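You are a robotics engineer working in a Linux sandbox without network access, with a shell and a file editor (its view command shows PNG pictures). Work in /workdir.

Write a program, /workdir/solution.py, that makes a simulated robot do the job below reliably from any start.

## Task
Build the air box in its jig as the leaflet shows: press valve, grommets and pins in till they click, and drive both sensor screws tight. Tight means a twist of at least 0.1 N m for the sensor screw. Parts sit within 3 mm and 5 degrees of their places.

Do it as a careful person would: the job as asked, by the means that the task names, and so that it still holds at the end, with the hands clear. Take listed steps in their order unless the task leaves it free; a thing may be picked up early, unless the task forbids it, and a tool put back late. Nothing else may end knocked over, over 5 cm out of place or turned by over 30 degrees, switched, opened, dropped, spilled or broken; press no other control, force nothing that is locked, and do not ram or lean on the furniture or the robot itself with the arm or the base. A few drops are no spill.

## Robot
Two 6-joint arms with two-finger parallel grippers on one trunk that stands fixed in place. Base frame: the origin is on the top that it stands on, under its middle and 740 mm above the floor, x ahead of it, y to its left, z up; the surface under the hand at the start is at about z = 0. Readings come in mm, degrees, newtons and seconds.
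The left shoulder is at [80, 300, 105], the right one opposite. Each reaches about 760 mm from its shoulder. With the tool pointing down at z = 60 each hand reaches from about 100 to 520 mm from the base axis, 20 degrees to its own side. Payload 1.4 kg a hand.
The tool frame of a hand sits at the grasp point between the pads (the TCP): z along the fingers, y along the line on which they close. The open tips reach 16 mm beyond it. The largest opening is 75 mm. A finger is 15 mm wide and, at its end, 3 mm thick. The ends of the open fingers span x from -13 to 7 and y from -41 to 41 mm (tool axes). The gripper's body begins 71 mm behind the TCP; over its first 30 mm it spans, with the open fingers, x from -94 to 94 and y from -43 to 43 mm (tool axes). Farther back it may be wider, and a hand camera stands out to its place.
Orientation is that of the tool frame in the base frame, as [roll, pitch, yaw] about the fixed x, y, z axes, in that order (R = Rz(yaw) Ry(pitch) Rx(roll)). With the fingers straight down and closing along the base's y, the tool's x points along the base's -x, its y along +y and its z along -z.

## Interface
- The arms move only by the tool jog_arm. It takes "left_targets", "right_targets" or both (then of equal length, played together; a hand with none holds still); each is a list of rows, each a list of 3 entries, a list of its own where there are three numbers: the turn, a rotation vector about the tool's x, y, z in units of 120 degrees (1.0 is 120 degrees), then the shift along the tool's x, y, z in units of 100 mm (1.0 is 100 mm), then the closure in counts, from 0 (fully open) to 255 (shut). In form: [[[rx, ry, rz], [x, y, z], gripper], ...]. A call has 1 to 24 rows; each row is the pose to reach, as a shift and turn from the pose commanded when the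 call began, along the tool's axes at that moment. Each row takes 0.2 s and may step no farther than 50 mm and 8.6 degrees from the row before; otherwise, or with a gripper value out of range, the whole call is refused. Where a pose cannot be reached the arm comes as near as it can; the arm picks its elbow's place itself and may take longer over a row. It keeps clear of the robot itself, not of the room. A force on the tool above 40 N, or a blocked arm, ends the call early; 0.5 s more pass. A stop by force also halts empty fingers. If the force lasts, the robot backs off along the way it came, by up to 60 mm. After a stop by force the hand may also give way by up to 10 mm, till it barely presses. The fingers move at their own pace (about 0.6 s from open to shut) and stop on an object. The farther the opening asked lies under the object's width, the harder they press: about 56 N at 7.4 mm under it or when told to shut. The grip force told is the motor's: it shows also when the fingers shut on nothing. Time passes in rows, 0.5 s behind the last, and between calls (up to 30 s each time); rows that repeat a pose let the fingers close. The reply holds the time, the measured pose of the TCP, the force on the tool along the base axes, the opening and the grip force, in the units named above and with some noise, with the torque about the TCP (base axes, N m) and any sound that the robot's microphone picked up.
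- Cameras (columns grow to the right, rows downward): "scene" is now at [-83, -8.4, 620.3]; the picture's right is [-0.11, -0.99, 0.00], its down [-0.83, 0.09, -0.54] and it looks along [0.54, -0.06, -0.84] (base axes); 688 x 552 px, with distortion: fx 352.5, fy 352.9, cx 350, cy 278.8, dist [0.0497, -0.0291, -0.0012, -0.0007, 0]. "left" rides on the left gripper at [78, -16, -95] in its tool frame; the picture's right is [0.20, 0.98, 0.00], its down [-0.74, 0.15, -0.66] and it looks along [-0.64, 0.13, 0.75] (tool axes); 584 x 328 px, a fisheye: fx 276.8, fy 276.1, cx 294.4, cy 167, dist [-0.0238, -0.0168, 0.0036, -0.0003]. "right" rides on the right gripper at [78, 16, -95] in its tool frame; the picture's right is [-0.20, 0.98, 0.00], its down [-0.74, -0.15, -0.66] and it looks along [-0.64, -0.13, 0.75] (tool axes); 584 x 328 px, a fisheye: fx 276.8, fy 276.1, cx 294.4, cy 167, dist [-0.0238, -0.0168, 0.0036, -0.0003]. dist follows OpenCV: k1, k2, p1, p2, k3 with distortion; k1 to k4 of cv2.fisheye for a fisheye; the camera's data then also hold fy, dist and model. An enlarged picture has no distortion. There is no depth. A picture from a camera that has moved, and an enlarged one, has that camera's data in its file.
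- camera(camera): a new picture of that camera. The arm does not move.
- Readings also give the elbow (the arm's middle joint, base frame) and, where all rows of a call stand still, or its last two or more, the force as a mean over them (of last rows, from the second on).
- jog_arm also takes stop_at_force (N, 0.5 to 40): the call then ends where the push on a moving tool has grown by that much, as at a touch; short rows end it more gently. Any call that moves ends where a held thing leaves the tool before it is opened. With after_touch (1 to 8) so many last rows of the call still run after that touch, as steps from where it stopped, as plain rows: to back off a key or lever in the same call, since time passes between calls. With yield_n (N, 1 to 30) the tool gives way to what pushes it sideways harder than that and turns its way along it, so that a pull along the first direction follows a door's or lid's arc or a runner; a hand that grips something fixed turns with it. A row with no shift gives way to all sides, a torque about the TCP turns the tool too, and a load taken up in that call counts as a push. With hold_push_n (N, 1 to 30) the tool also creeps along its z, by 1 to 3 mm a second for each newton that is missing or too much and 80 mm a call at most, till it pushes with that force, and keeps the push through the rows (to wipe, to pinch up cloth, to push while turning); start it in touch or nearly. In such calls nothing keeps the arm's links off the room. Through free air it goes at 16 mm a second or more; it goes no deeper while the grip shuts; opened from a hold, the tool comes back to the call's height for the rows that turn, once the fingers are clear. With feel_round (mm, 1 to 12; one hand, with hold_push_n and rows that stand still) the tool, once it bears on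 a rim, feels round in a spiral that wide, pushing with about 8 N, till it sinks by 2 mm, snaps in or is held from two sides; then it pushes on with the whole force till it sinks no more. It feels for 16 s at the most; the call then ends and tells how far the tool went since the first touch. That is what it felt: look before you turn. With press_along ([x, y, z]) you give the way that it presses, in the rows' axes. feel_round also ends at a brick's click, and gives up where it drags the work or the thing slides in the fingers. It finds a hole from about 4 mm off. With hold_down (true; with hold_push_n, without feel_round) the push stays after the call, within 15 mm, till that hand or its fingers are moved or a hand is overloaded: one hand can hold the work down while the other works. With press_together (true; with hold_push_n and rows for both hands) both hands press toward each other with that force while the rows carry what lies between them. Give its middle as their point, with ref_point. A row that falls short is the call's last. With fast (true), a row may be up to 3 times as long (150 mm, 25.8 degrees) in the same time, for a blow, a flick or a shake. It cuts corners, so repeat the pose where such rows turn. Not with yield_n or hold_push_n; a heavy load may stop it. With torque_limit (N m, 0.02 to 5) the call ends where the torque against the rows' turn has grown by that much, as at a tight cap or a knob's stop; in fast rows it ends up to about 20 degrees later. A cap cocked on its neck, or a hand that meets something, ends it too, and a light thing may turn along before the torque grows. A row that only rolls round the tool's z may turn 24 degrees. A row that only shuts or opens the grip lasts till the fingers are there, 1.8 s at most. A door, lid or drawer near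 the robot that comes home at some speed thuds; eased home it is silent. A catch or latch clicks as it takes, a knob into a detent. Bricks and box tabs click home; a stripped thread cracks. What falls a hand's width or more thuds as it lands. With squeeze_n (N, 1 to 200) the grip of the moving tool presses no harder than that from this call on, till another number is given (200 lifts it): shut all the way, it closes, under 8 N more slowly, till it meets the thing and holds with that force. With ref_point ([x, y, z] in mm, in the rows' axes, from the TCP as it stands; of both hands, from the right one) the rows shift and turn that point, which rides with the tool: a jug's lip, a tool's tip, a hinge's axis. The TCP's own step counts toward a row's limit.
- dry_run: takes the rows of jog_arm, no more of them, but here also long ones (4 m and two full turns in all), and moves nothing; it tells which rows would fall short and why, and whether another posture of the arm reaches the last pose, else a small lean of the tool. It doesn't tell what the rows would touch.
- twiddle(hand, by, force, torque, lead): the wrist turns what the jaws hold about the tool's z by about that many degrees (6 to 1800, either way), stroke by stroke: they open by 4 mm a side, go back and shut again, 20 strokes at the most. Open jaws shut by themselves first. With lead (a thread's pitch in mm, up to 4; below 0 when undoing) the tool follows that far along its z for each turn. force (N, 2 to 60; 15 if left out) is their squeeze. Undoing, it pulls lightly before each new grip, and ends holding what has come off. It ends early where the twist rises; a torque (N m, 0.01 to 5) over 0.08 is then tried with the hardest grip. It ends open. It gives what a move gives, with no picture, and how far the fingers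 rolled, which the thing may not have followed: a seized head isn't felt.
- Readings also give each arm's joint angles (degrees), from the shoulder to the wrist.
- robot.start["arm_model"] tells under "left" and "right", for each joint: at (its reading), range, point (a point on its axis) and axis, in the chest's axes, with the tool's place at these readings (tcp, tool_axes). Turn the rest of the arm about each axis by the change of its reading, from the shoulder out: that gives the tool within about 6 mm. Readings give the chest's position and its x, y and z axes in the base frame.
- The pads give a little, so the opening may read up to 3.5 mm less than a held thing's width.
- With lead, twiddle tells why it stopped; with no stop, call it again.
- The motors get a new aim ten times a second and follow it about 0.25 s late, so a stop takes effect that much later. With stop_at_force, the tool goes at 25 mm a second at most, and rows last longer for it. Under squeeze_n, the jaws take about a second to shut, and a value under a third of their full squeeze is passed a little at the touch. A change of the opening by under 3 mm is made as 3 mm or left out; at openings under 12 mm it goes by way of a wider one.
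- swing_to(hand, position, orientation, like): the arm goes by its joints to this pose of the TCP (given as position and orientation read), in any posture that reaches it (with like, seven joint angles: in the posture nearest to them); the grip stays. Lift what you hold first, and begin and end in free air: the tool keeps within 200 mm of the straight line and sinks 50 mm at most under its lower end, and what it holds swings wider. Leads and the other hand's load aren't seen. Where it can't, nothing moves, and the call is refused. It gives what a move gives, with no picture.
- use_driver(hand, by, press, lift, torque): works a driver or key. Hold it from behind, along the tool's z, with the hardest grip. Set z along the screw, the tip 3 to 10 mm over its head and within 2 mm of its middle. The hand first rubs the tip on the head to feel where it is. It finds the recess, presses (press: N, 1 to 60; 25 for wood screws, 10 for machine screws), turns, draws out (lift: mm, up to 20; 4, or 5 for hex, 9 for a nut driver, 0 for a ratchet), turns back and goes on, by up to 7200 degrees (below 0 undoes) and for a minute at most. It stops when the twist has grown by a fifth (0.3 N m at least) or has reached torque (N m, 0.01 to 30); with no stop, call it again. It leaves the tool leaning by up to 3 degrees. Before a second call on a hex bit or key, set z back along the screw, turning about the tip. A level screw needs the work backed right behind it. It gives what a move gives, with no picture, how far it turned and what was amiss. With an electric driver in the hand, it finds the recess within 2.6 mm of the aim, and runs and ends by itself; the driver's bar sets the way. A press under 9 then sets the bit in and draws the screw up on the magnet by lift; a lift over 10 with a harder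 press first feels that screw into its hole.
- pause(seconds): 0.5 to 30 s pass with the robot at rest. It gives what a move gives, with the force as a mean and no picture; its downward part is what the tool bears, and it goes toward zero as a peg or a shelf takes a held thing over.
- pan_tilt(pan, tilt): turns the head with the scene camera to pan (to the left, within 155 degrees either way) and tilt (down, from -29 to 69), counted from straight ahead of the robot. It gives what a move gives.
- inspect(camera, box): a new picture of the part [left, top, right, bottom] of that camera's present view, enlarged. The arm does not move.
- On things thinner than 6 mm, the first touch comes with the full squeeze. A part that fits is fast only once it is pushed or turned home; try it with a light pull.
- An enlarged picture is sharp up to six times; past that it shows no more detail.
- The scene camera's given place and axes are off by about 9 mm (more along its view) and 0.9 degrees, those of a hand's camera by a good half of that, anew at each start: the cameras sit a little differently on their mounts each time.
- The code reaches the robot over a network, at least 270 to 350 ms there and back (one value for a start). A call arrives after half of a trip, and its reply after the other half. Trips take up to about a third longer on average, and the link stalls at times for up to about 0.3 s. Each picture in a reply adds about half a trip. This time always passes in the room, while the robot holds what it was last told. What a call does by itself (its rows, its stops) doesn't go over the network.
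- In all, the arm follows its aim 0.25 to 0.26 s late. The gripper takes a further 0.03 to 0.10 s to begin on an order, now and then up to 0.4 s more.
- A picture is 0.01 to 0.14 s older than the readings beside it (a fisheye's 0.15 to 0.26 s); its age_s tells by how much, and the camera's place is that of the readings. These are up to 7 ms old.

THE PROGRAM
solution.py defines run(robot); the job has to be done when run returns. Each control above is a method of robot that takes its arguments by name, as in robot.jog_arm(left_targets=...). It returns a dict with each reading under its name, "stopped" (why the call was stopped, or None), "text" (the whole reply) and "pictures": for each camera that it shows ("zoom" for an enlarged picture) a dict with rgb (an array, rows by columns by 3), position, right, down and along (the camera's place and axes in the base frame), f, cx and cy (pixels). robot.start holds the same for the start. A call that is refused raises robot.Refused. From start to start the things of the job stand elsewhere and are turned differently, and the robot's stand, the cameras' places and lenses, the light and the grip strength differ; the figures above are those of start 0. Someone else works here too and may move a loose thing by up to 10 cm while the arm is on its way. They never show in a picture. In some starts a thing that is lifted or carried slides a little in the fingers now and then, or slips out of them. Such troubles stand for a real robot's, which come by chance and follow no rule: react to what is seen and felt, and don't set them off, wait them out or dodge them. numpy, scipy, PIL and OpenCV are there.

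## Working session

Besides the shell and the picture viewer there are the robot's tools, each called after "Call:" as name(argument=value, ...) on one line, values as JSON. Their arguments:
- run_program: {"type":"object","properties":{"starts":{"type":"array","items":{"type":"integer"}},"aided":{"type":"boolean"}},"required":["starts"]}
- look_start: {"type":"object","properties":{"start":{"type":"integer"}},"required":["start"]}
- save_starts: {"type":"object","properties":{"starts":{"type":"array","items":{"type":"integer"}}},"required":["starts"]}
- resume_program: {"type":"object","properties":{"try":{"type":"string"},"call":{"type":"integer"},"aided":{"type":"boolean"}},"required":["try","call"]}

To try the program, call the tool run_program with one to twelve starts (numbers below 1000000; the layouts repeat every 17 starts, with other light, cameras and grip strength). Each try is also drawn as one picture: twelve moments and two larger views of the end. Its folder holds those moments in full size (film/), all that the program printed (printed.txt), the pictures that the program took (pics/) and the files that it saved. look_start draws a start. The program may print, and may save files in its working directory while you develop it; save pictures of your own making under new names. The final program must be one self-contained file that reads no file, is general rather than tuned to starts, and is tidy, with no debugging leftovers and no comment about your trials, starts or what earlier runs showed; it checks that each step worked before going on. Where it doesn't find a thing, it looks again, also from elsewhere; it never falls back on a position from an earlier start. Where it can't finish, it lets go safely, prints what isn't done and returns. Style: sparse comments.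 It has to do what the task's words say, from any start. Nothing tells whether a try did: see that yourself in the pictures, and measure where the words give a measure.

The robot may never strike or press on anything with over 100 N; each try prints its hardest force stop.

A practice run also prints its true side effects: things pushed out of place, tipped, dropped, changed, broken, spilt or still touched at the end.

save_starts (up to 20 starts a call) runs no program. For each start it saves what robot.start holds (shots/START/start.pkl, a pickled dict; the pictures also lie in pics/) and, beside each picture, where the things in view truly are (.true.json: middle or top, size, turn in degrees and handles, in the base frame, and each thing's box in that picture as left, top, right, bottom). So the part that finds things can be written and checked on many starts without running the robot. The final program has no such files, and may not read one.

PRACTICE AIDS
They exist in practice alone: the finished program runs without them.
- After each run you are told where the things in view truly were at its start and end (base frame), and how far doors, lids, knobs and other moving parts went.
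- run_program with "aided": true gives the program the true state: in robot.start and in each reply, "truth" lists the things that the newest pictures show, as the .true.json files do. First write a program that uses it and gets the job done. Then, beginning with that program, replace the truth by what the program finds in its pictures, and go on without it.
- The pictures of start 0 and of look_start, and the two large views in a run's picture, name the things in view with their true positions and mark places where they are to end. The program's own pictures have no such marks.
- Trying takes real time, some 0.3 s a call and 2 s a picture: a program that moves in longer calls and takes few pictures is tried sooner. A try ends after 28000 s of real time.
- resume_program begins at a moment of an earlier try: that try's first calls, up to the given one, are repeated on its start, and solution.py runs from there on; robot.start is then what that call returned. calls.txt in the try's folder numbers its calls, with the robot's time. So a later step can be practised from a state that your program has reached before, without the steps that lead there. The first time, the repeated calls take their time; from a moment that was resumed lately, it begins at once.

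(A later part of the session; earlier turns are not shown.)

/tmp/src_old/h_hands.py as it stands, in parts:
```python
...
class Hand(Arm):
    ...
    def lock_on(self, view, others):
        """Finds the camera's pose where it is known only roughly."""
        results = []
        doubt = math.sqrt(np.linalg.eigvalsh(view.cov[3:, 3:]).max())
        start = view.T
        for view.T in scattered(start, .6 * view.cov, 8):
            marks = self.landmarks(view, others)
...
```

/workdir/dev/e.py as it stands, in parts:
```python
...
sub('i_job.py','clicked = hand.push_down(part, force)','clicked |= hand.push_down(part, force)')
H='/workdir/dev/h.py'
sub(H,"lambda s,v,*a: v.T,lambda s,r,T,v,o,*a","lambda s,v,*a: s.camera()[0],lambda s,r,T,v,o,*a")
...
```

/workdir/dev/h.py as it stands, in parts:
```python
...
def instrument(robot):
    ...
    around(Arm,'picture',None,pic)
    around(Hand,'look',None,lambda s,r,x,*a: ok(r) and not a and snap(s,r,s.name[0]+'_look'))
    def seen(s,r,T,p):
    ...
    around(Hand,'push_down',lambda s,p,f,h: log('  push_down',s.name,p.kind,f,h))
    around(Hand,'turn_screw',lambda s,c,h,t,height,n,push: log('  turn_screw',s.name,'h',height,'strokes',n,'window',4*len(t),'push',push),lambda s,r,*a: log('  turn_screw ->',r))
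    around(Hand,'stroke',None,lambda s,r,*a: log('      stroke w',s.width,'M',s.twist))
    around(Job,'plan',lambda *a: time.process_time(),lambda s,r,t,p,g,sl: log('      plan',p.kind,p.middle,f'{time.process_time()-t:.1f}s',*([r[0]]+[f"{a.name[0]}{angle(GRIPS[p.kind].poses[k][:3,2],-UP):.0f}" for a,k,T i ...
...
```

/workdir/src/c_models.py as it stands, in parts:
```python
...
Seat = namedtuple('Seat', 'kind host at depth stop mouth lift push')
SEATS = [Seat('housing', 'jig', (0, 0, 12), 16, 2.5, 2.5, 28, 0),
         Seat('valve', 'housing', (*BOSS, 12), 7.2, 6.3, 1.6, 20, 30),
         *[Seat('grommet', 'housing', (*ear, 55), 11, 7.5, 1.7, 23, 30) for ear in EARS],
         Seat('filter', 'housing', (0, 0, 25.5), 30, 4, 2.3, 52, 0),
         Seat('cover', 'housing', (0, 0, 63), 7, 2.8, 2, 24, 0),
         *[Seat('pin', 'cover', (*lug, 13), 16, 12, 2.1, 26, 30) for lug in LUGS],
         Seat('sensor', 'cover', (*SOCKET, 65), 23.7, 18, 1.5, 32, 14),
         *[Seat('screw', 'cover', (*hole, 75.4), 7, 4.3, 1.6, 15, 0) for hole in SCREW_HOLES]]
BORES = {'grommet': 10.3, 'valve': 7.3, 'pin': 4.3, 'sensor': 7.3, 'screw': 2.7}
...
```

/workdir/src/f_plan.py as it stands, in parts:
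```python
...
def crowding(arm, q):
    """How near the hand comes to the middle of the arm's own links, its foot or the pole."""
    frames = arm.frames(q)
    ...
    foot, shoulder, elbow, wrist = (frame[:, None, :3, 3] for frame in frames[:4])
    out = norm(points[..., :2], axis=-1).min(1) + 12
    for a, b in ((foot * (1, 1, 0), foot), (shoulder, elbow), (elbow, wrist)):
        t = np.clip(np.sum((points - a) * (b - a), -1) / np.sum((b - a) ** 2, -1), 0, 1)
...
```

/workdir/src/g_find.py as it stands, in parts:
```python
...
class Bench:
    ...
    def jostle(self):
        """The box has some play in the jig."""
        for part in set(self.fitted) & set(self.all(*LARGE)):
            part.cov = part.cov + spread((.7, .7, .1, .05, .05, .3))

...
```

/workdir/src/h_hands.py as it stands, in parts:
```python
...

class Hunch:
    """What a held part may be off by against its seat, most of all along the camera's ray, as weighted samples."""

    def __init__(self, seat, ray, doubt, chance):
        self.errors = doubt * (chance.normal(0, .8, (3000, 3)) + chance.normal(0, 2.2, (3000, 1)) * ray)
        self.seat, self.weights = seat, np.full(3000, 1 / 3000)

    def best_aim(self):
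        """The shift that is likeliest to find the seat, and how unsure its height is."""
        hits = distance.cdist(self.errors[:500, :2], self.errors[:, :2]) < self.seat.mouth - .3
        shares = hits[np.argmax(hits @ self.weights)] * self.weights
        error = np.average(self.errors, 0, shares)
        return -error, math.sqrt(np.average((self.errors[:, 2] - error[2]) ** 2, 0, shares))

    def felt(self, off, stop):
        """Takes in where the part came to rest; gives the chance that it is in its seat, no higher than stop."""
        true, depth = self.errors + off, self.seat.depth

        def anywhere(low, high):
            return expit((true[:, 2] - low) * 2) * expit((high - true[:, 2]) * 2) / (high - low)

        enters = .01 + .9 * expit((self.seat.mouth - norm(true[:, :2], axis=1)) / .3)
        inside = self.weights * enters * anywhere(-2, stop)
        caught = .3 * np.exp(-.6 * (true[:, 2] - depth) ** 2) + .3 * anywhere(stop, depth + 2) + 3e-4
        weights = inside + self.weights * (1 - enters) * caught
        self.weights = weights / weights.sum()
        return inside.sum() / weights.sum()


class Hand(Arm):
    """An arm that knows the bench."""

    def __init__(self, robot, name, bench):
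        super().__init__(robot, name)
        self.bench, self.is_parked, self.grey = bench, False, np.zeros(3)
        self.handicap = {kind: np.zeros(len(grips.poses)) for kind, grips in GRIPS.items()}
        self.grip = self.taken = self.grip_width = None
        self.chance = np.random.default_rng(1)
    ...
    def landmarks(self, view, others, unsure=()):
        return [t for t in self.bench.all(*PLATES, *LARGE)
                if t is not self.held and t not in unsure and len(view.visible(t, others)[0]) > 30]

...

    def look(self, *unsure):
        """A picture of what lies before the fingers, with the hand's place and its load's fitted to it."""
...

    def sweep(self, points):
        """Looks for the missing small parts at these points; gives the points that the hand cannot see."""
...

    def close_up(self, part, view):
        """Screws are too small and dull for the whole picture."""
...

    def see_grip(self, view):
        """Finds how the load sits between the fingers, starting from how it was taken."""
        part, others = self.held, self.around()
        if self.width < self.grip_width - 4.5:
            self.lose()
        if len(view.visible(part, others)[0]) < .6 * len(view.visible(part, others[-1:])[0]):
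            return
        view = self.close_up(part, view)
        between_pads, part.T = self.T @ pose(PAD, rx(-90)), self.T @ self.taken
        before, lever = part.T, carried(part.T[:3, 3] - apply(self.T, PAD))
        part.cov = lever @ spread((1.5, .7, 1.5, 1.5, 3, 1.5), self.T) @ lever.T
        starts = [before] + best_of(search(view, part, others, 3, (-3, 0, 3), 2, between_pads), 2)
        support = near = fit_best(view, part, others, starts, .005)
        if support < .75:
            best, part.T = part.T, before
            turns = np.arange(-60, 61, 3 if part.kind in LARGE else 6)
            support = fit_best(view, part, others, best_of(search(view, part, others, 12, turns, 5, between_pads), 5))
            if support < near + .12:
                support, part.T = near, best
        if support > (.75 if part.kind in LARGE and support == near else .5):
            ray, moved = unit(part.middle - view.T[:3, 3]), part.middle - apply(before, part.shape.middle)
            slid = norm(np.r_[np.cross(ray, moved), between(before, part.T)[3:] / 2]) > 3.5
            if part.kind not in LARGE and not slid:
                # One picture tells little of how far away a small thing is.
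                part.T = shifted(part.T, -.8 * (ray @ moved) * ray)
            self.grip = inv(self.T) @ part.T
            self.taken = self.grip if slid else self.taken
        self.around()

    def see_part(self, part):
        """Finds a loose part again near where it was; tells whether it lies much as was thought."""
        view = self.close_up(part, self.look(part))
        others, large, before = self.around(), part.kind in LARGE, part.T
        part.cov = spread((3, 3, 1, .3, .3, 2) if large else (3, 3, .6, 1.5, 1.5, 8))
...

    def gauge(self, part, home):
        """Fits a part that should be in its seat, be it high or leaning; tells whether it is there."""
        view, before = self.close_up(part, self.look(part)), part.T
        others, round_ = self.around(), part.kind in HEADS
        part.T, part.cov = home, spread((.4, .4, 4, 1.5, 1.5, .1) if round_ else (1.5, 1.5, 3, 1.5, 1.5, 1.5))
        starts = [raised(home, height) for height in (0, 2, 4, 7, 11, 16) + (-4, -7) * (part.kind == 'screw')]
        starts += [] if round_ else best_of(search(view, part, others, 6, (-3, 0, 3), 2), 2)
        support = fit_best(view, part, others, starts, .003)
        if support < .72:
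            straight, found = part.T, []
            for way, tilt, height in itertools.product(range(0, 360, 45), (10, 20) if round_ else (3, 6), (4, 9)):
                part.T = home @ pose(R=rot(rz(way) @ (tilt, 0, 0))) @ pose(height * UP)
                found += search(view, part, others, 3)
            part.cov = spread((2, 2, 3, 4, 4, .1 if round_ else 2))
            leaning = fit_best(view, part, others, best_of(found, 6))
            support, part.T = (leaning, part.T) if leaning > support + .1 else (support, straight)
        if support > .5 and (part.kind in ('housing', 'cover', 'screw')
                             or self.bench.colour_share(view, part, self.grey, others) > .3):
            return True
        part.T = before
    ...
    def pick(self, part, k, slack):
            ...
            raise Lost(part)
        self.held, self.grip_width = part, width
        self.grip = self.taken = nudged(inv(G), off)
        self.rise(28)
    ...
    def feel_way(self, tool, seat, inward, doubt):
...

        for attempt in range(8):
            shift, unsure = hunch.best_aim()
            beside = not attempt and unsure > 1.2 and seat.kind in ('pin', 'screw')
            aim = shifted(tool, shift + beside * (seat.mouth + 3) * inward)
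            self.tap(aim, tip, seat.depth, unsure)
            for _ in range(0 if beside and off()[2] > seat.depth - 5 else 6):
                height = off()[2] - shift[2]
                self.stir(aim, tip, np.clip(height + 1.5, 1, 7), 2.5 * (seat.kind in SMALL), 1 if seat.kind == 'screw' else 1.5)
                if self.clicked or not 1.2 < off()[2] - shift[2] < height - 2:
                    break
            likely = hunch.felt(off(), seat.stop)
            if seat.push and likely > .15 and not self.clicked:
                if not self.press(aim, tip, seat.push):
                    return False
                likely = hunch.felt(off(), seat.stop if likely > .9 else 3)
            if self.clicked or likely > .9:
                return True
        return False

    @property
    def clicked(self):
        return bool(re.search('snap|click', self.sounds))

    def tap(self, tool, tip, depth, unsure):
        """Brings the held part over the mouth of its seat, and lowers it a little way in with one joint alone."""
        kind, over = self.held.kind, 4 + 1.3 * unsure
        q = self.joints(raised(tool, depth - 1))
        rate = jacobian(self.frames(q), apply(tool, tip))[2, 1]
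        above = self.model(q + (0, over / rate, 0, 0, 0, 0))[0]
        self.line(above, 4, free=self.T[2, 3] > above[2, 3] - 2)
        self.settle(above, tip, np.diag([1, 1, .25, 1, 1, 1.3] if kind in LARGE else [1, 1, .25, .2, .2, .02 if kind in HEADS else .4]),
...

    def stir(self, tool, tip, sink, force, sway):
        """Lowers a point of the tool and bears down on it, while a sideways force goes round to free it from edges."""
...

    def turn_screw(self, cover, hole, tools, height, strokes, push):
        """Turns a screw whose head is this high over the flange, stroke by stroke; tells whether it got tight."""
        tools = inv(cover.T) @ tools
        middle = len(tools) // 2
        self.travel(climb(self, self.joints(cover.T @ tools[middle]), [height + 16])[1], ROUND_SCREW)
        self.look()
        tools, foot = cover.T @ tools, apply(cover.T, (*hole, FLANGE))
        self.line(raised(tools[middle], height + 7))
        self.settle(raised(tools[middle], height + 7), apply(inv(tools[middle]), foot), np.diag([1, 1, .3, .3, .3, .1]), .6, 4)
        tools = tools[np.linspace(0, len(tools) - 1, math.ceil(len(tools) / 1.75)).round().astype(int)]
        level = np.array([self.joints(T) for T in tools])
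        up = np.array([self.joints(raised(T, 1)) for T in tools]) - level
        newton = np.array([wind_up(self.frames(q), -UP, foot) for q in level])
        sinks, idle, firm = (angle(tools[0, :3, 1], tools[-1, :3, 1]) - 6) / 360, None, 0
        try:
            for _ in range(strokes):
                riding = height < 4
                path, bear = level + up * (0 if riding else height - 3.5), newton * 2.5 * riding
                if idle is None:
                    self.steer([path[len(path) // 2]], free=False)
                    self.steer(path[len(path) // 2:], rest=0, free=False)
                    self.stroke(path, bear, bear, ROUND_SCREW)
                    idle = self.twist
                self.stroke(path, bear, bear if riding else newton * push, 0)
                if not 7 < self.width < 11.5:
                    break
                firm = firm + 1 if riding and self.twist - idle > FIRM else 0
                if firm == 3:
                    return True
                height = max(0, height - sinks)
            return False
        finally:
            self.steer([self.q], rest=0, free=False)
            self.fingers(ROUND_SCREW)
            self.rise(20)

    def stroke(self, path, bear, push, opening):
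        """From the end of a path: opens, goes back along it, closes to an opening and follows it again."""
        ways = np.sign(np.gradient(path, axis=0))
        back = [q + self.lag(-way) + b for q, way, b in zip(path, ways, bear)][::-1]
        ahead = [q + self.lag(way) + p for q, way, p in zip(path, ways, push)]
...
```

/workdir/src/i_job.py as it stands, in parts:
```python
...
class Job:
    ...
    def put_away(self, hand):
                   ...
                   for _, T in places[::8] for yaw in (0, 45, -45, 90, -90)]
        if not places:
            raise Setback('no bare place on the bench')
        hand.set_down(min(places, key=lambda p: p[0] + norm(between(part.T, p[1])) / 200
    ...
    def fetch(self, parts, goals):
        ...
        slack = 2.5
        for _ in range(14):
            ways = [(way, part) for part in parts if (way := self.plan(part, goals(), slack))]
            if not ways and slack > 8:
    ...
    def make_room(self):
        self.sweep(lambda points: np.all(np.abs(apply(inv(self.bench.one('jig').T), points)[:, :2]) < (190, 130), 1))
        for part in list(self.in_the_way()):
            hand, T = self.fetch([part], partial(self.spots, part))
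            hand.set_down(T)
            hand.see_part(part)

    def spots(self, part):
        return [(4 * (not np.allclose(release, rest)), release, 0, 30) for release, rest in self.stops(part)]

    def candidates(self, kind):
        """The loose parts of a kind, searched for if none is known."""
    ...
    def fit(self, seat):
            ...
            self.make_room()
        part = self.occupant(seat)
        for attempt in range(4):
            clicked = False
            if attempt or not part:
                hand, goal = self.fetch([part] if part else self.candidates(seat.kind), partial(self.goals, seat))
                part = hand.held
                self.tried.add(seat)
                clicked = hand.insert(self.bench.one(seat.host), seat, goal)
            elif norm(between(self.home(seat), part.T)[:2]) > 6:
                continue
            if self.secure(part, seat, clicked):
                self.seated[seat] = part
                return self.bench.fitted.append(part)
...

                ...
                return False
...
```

```bash
cd /workdir/dev && cat > e1.py <<'E'
from ed import *
H,J,F,C,D,G='h_hands i_job f_plan c_models d_vision g_find'.split()
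sub(F,'''    out = norm(points[..., :2], axis=-1).min(1) + 12
''','''    limbs = np.concatenate([*np.linspace(shoulder, elbow, 4), *np.linspace(elbow, wrist, 7)], 1)
    out = np.minimum(norm(points[..., :2], axis=-1).min(1) + 12, norm(limbs[..., :2], axis=-1).min(1) - 35)
''')
sub(F,'"""How near the hand comes to the middle of the arm\'s own links, its foot or the pole."""','"""How near the hand comes to the middle of the arm\'s own links or its foot, or the arm to the pole."""')
sub(C,"(0, 0, 12), 16, 2.5, 2.5, 28, 0)","(0, 0, 12), 16, 5, 4, 30, 0)")
sub(C,"(0, 0, 25.5), 30, 4, 2.3, 52, 0)","(0, 0, 25.5), 30, 5, 2.3, 52, 0)")
sub(C,"(0, 0, 63), 7, 2.8, 2, 24, 0)","(0, 0, 63), 7, 3.8, 2.2, 24, 0)")
sub(C,"23.7, 18, 1.5, 32, 14)","23.7, 4, 1.5, 32, 0)")
sub(C,"7, 4.3, 1.6, 15, 0)","7, 1.4, 1.4, 15, 0)")
sub(D,'''    results = []
    for thing.T in starts:
        refine([(view, thing)], [thing], others, (3, 3, 2, 1.5, 1.5, 1))
''','''    results, wide = [], max(1, min(view.scale(thing.middle) / 4, thing.shape.radius / 8))
    for thing.T in starts:
        refine([(view, thing)], [thing], others, (3 * wide, 3 * wide, 2 * wide, 1.5 * math.sqrt(wide), 1.5, 1))
''')
sub(G,'''        for part in set(self.fitted) & set(self.all(*LARGE)):
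            part.cov = part.cov + spread((.7, .7, .1, .05, .05, .3))''','''        for part in set(self.fitted) & set(self.all(*LARGE, 'sensor')):
            part.cov = part.cov + spread((.7, .7, .1, .05, .05, 40 / part.shape.radius))''')
cut(H,'class Hunch:','class Hand(Arm)','''class Hunch:
    """What a held part may be off by against its seat, most of all along the camera's ray, as weighted samples."""

    def __init__(self, seat, ray, doubt, chance):
        doubt = doubt * chance.choice((1, 2), (3000, 1), p=(.8, .2))
        self.errors = doubt * (chance.normal(0, .8, (3000, 3)) + chance.normal(0, 1.8, (3000, 1)) * ray)
        self.seat, self.weights = seat, np.full(3000, 1 / 3000)

    def best_aim(self):
        """The shift that is likeliest to find the seat, and how unsure its height is."""
        hits = distance.cdist(self.errors[:500, :2], self.errors[:, :2]) < self.seat.mouth - .3
        shares = hits[np.argmax(hits @ self.weights)] * self.weights
        error = np.average(self.errors, 0, shares)
        return -error, math.sqrt(np.average((self.errors[:, 2] - error[2]) ** 2, 0, shares))

    def enters(self, off):
        return .01 + .9 * expit((self.seat.mouth - norm((self.errors + off)[:, :2], axis=1)) / .3)

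    def weigh(self, likelihoods):
        total = self.weights @ likelihoods
        self.weights = self.weights * likelihoods / total
        return total

    def felt(self, off, stop):
        """Takes in where the part came to rest; gives the chance that it is in its seat, no higher than stop."""
        heights, depth = self.errors[:, 2] + off[2], self.seat.depth

        def anywhere(low, high):
            return expit((heights - low) * 2) * expit((high - heights) * 2) / (high - low)

        inside = self.enters(off) * anywhere(-2, stop)
        caught = .3 * np.exp(-.6 * (heights - depth) ** 2) + .3 * anywhere(stop, depth + 2) + 3e-4
        return self.weights @ inside / self.weigh(inside + (1 - .9 * self.enters(off)) * caught)


''')
sub(H,"self.grip = self.taken = self.grip_width = None","self.grip = self.taken = self.grip_width = self.source = None")
sub(H,'''        return [t for t in self.bench.all(*PLATES, *LARGE)
                if t is not self.held''','''        return [t for t in self.bench.all(*PLATES, *LARGE) + [t for t in self.bench.fitted if t.kind == 'sensor']
                if t is not self.held''')
cut(H,'    def look(self','    def sweep(','''    def look(self, *unsure, near=None):
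        """Fits the hand's place and its load's to a picture, and to an enlarged one of a small load or of a point."""
        view = self.picture(self.T[:3, 3])
        self.grey = grey_point(view, self.grey)
        if self.held and self.held.kind in SMALL:
            near = apply(self.T @ self.grip, self.held.shape.middle)
        if near is not None:
            self.locate(view, self.around(), unsure)
            view = self.picture(near, 45)
        if self.held:
            self.see_grip(view)
        self.locate(view, self.around(), unsure)
        return view

''')
cut(H,'    def close_up(','    def see_part(','''    def see_grip(self, view):
        """Finds how the load sits between the fingers, starting from how it was taken."""
        part, others = self.held, self.around()
        if self.width < self.grip_width - 4.5:
            self.lose()
        if len(view.visible(part, others)[0]) < .6 * len(view.visible(part, others[-1:])[0]):
            return
        between_pads, part.T = self.T @ pose(PAD, rx(-90)), self.T @ self.taken
        before, lever, ray = part.T, carried(part.T[:3, 3] - apply(self.T, PAD)), unit(part.middle - view.T[:3, 3])
        # Seen end on, a round part shows little of how it leans.
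        free = .1 if part.kind in HEADS and abs(ray @ before[:3, 2]) > .9 else 1
        part.cov = lever @ spread(np.r_[1.5, .7, 1.5, free * np.array([1.5, 3, 1.5])], self.T) @ lever.T
        starts = [before] + best_of(search(view, part, others, 3, (-3 * free, 0, 3 * free), 2, between_pads), 2)
        support = near = fit_best(view, part, others, starts, .005)
        if support < .7:
            best, part.T = part.T, before
            turns = np.arange(-60, 61, 3 if part.kind in LARGE else 6) if free == 1 else [0]
            support = fit_best(view, part, others, best_of(search(view, part, others, 12, turns, 5, between_pads), 5))
            if support < near + .15:
                support, part.T = near, best
        if support > (.68 if part.kind in LARGE and support == near else .5):
            moved = part.middle - apply(before, part.shape.middle)
            slid = norm(np.r_[np.cross(ray, moved), between(before, part.T)[3:] / 2]) > 3.5
            if part.kind not in LARGE and not slid:
                # One picture tells little of how far away a small thing is.
                part.T = shifted(part.T, -.8 * (ray @ moved) * ray)
            self.grip = inv(self.T) @ part.T
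            self.taken = self.grip if slid else self.taken
        self.around()

''')
sub(H,"        view = self.close_up(part, self.look(part))\n        others, large","        view = self.look(part, near=part.middle if part.kind == 'screw' else None)\n        others, large")
cut(H,'    def gauge(','        if support > .5 and (part.kind in','''    def gauge(self, part, home):
        """Fits a part that should be in its seat, be it high or leaning; tells whether it is there."""
        view, before = self.look(part, near=part.middle if part.kind in SMALL else None), part.T
        others, round_, screw = self.around(), part.kind in HEADS, part.kind == 'screw'
        part.T, part.cov = home, spread((.5, .5, 4, 1.5, 1.5, .1) if round_ else (1.5, 1.5, 3, 1.5, 1.5, 1.5))
        starts = [raised(home, height) for height in np.r_[0:17:1.5 if round_ else 3, -1.5:-8 * screw:-1.5]]
        starts += [] if round_ else best_of(search(view, part, others, 6, (-3, 0, 3), 2), 2)
        support = fit_best(view, part, others, starts, .003)
        if support < .72:
            straight, found, tip = part.T, [], pose(part.shape.corners[:, 2].min() * UP)
            for way, tilt, height in itertools.product(
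                    range(0, 360, 30), (10, 20, 30, 42) if screw else (10, 20) if round_ else (3, 6), (3.5, 9)):
                part.T = raised(home @ tip @ pose(R=rot(rz(way) @ (tilt, 0, 0))) @ inv(tip), height)
                found += search(view, part, others, 1.5 if round_ else 3)
            lever = carried(-tip[:3, 3])
            part.cov = lever @ spread((.7, .7, 2, 4, 4, .1) if round_ else (2, 2, 3, 4, 4, 2)) @ lever.T
            leaning = fit_best(view, part, others, best_of(found, 6))
            support, part.T = (leaning, part.T) if leaning > support + .12 else (support, straight)
''')
sub(H,"self.held, self.grip_width = part, width\n","self.held, self.grip_width, self.source = part, width, part.T\n")
cut(H,'        for attempt in range(8):\n            shift','    @property\n    def clicked','''        for attempt in range(8):
            shift, unsure = hunch.best_aim()
            beside = not attempt and (seat.kind == 'screw' or seat.kind == 'pin' and unsure > 1.2)
            aim = shifted(tool, shift + beside * 6.5 * inward)
            if seat.kind == 'housing':
                self.cant_in(aim, seat.depth)
            else:
                self.tap(aim, tip, seat.depth, unsure)
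            tapped, small = off(), seat.kind in SMALL
            if not small and tapped[2] - shift[2] < seat.depth - 2:
                with suppress(Stopped):
                    self.line(raised(aim, -1), 5, free=False)
            if beside:
                self.stir(aim, tip, 1, 2.5, 0)
            for turn in range(6 * (not beside and (small or off()[2] - shift[2] > seat.stop))):
                height = off()[2] - shift[2]
                self.stir(aim, tip, np.clip(height + 1.5, 1, 7), 2.5 * small, 1.5 if seat.push else 1.1)
                now = off()[2] - shift[2]
                if self.clicked or now < 1.2 or now > height - 2 and (turn or seat.push or now > seat.depth - 2):
                    break
            likely = hunch.felt(off(), seat.stop)
            if seat.push and likely > .15 and not self.clicked:
                if not self.press(aim, tip, seat.push):
                    return False
            if self.clicked or likely > (.9 if small else .5):
                return True
            hunch.weigh(1 - .9 * hunch.enters(tapped))
        return False

''')
sub(H,'''    def stir(self,''','''    def cant_in(self, tool, depth):
        """Lowers a held box corner first between its stops, pushes it into that corner and levels it."""
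        box = tool @ self.grip

        def canted(x, y, share=1.):
            return box @ pose(R=rot((-5 * share * y, 3 * share * x, 0))) @ inv(self.grip)

        corner = max(itertools.product((-1, 1), repeat=2),
                     key=lambda c: min(leeway(self.reach(raised(canted(*c), depth + 12))), 10) + 4 * self.chance.random())
        way = box[:3, :2] @ corner
        above = shifted(canted(*corner), (depth + 12) * UP - 4.5 * way)
        self.line(above, 4)
        self.settle(above, self.grip[:3, 3], np.diag([1, 1, .25, 1, 1, 1.3]), 1, 3)
        push = wind_up(self.frames(self.q), way, box[:3, 3])
        with suppress(Stopped):
            self.line(raised(above, -15), 4, free=False)
            self.line(shifted(canted(*corner), (depth - 4) * UP + 2 * way), 1.5, free=False, push=push)
            self.line(shifted(tool, (depth - 9) * UP + 1.5 * way), 1, free=False, push=push)

    def stir(self,''')
cut(H,'    def turn_screw(',None,'''    def turn_screw(self, cover, hole, tools, height, strokes, push):
        """Turns a screw whose head is this high over the flange, stroke by stroke; tells whether it got tight."""
        tools, middle = inv(cover.T) @ tools, len(tools) // 2
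        self.travel(climb(self, self.joints(cover.T @ tools[middle]), [height + 16])[1], ROUND_SCREW)
        self.look(near=apply(cover.T, (*hole, FLANGE)))
        tools, foot = cover.T @ tools, apply(cover.T, (*hole, FLANGE))
        self.line(raised(tools[middle], height + 7))
        self.settle(raised(tools[middle], height + 7), apply(inv(tools[middle]), foot), np.diag([1, 1, .3, .3, .3, .1]), .6, 4)
        tools = tools[np.linspace(0, len(tools) - 1, math.ceil(len(tools) / 1.75)).round().astype(int)]
        level = np.array([self.joints(T) for T in tools])
        rates = np.array([[self.joints(shifted(T, v)) for T in tools] for v in np.eye(3)]) - level
        bear = np.array([wind_up(self.frames(q), -push * UP, foot) for q in level])
        sinks = (angle(tools[0, :3, 1], tools[-1, :3, 1]) - 10) / 360
        fix, trim, idle, firm, misses = np.zeros(3), -.5, None, 0, 0
        try:
            for _ in range(strokes):
                aim = (max(height - 2.8, 0) + trim) * UP
                path = level + np.tensordot(aim + fix, rates, 1)
                if idle is None:
                    self.steer([path[len(path) // 2]], free=False)
                    self.stroke(path, ROUND_SCREW)
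                    idle = self.twist
                self.stroke(path[::-1], ROUND_SCREW)
                fix = np.clip(fix - .5 * (apply(self.T @ inv(tools[0]), foot) - foot - aim), -2, 2)
                if self.stroke(path, 0, bear * (height > 5)) and 7 < self.width < 11.5:
                    firm = firm + 1 if height < 3 and self.twist - idle > FIRM else 0
                    height, misses = max(0, height - sinks), 0
                else:
                    trim, misses = trim + (.7 if self.width > 11 else -.7), misses + 1
                if firm == 3 or misses == 3:
                    break
            return firm == 3
        finally:
            self.steer([self.q], rest=0, free=False)
            self.fingers(ROUND_SCREW)
            self.rise(20)

    def stroke(self, path, opening, push=0.):
        """Sets the fingers to an opening and follows a path from its nearest posture on; tells whether it got through."""
        first = np.argmin(norm(path - self.q, axis=1))
        aims = list(path + [self.lag(way) for way in np.sign(np.gradient(path, axis=0))] + push)[first:]
        eased = [path[first] + self.lag(0)] * 2
        with suppress(Stopped):
            self.play(eased + aims[1:] + aims[-1:] * 2, [min(self.opening, opening)] + [opening] * (len(aims) + 2))
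            return True
''')
sub(J,'''        if not places:
            raise''','''        if apply(hand.source, part.shape.corners)[:, 2].min() < 3:
            places.append((0 if part.kind in LARGE else 12, hand.source))
        if not places:
            raise''')
cut(J,'        part = self.occupant(seat)\n','    def secure(','''        part = self.occupant(seat)
        for attempt in range(4):
            clicked = False
            if attempt or not part:
                if part and part.kind in HEADS:
                    self.clear_away(part)
                hand, goal = self.fetch([part] if part else self.candidates(seat.kind), partial(self.goals, seat))
                part = hand.held
                self.tried.add(seat)
                clicked = hand.insert(self.bench.one(seat.host), seat, goal)
            elif norm(between(self.home(seat), part.T)[:2]) > 6:
                continue
            if self.secure(part, seat, clicked):
                self.seated[seat] = part
                return self.bench.fitted.append(part)
        raise Setback(f'the {seat.kind} is not home')

''')
cut(J,'        for part in list(self.in_the_way()):','    def spots(','''        for part in list(self.in_the_way()):
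            self.clear_away(part)

    def clear_away(self, part):
        hand, T = self.fetch([part], partial(self.spots, part))
        hand.set_down(T)
        hand.see_part(part)

''')
cut(J,'    def secure(','    def tighten(','''    def secure(self, part, seat, clicked):
        """Presses on a part's top unless it has clicked, is seen to be home or lies askew; tells whether it is home."""
        for force in (28, 36, 44, 0):
            home = self.home(seat)
            if clicked and seat.push:
                part.T = home
                return True
            if seat.kind == 'filter' and home[:3, 0] @ part.T[:3, 0] < 0:
                home = home @ pose(R=rz(180))
            off = self.gauge(part, home)
            high = off[2] + norm(off[3:5]) * DEG * part.shape.radius / 2 * (seat.kind not in HEADS)
            if norm(off[:2]) > 3 or norm(off[3:5]) > 12 or abs(off[5]) > 4 and seat.kind not in HEADS:
                return False
            if high < 1.5 and not (seat.push and force == 28):
                part.T = pose(part.T[:3, 3] - off[2] * UP, rz(off[5]) @ home[:3, :3])
                part.cov = spread((.7, .7, .3, .15, .15, .4))
                return True
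            if force:
                force = force if seat.push else force / 3
                hand, _ = self.best_hand(lambda h: h.touch_for(part, force))
                clicked = hand.push_down(part, force, max(off[2], 0))
        return False

''')
sub(J,"self.gauge(screw, cover.T @ pose((*hole, FLANGE)))[2]","self.gauge(screw, self.home(seat))[2] + seat.at[2] - FLANGE")
sub(J,"if tight and height < 1:","if tight and height < 1.5:")
sub(J,"if height > 6 and before - height < .3:","if height > 6 and 0 < attempt and before - height < .3:")
sub(J,"        for _ in range(14):\n            before, height","        for attempt in range(14):\n            before, height")
sub(J,"turn = 500 if height > 6 else 900 if height > 3.5 else 360 * height + 500","turn = 700 if height > 6 else 360 * height + 700")
E
python e1.py && python - <<'E'
import re
s=open('/workdir/dev/h.py').read()
s=s.replace("around(Hand,'look',None,lambda s,r,x,*a: ok(r) and not a and snap(s,r,s.name[0]+'_look'))","around(Hand,'look',None,lambda s,r,x,*a,**k: ok(r) and not a and snap(s,r,s.name[0]+'_look'))")
s=s.replace("around(Hand,'stroke',None,lambda s,r,*a: log('      stroke w',s.width,'M',s.twist))","""def stroked(s,r,x,path,opening,*a):
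        e=between(s.model(path[-1],s.way)[0]@pose((1,0,14)),s.T@pose((1,0,14)))[:3]; cover=s.bench.one('cover'); p=apply(inv(cover.T),apply(s.T,TIP)); low=p[p[:,2].argmin()]-(0,0,FLANGE)
        t=[t['centre'][2] for t in things_of(robot.last) if NAMES.get(t['name'])=='screw']
        log('      back' if opening else '      stroke','w',s.width,'M',s.twist,'err',e,'tip',low,t,r)
    around(Hand,'stroke',None,stroked)
    around(Hand,'cant_in',None,lambda s,r,x,tool,d: log('    cant',*now(s,tool,s.grip[:3,3])))""")
s=s.replace("'window',4*len(t),'push',push)","'window',4*len(t),'push',push,'lean',round(angle(t[0][:3,2],-UP)*np.sign(t[0][2,0])))")
open('/workdir/dev/h.py','w').write(s)
E
python -c "import h" && sed -n '/def feel_way/,/def clicked/p' ../src/h_hands.py
```

```text
    def feel_way(self, tool, seat, inward, doubt):
        """Tries the held part at the likeliest places round the tool's pose at home; tells whether it went in.

        Where the picture leaves its height open, a long shank first touches the face beside the hole.
        """
        tip = apply(self.grip, (0, 0, self.held.shape.corners[:, 2].min()))
        hunch = Hunch(seat, tool[:3, :3] @ unit(tip - self.eye[:3, 3]), doubt, self.chance)

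        def off():
            return apply(self.T, tip) - apply(tool, tip) + .6 * UP

        for attempt in range(8):
            shift, unsure = hunch.best_aim()
            beside = not attempt and (seat.kind == 'screw' or seat.kind == 'pin' and unsure > 1.2)
            aim = shifted(tool, shift + beside * 6.5 * inward)
            if seat.kind == 'housing':
                self.cant_in(aim, seat.depth)
            else:
                self.tap(aim, tip, seat.depth, unsure)
            tapped, small = off(), seat.kind in SMALL
            if not small and tapped[2] - shift[2] < seat.depth - 2:
                with suppress(Stopped):
                    self.line(raised(aim, -1), 5, free=False)
            if beside:
                self.stir(aim, tip, 1, 2.5, 0)
            for turn in range(6 * (not beside and (small or off()[2] - shift[2] > seat.stop))):
                height = off()[2] - shift[2]
                self.stir(aim, tip, np.clip(height + 1.5, 1, 7), 2.5 * small, 1.5 if seat.push else 1.1)
                now = off()[2] - shift[2]
                if self.clicked or now < 1.2 or now > height - 2 and (turn or seat.push or now > seat.depth - 2):
                    break
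            likely = hunch.felt(off(), seat.stop)
            if seat.push and likely > .15 and not self.clicked:
                if not self.press(aim, tip, seat.push):
                    return False
            if self.clicked or likely > (.9 if small else .5):
                return True
            hunch.weigh(1 - .9 * hunch.enters(tapped))
        return False

    @property
    def clicked(self):
```

```bash
cd /workdir; ls; wc -l src/*.py; cat solution.py; cat mk.sh
```

```text
dev
lg.sh
mk.sh
mont.py
mos
ov.sh
pics
runs
shots
solution.py
src
src_bak11
start0
tr.py
   104 src/a_geom.py
   145 src/b_shape.py
   183 src/c_models.py
   246 src/d_vision.py
   341 src/e_arm.py
   374 src/f_plan.py
   309 src/g_find.py
   599 src/h_hands.py
   296 src/i_job.py
  2597 total
import os, sys
os.environ['OPENBLAS_NUM_THREADS'] = os.environ['OMP_NUM_THREADS'] = '1'
sys.path.insert(0, '/workdir/dev')
import h
def run(robot):
    s = int(os.getcwd().split('start')[-1].split('_')[0]); h.LIMIT[0] = 3300
    if s in (136, 138, 139, 143, 146): h.main(robot, None, 11, (2, 3, 4, 5, 6))
    else: h.main(robot, None, 99, (2, 3, 4, 5, 6, 8, 9, 10, 11))
#!/bin/bash
# mk.sh [RUN STEP [LAST]] : writes the dev solution.py; prints the call to resume at
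cd /workdir
if [ -n "$1" ] && [ "$1" != - ]; then d=$(ls -d runs/$(printf %03d $((10#$1)))_*); cp="'/workdir/$d/cp/$2.pkl'"; echo $d; grep "STEP $2 " $d/log.txt; else cp=None; fi
cat > solution.py <<F
import os, sys
os.environ['OPENBLAS_NUM_THREADS'] = os.environ['OMP_NUM_THREADS'] = '1'
sys.path.insert(0, '/workdir/dev')
import h
def run(robot):
    h.main(robot, $cp, ${3:-99})
F
```

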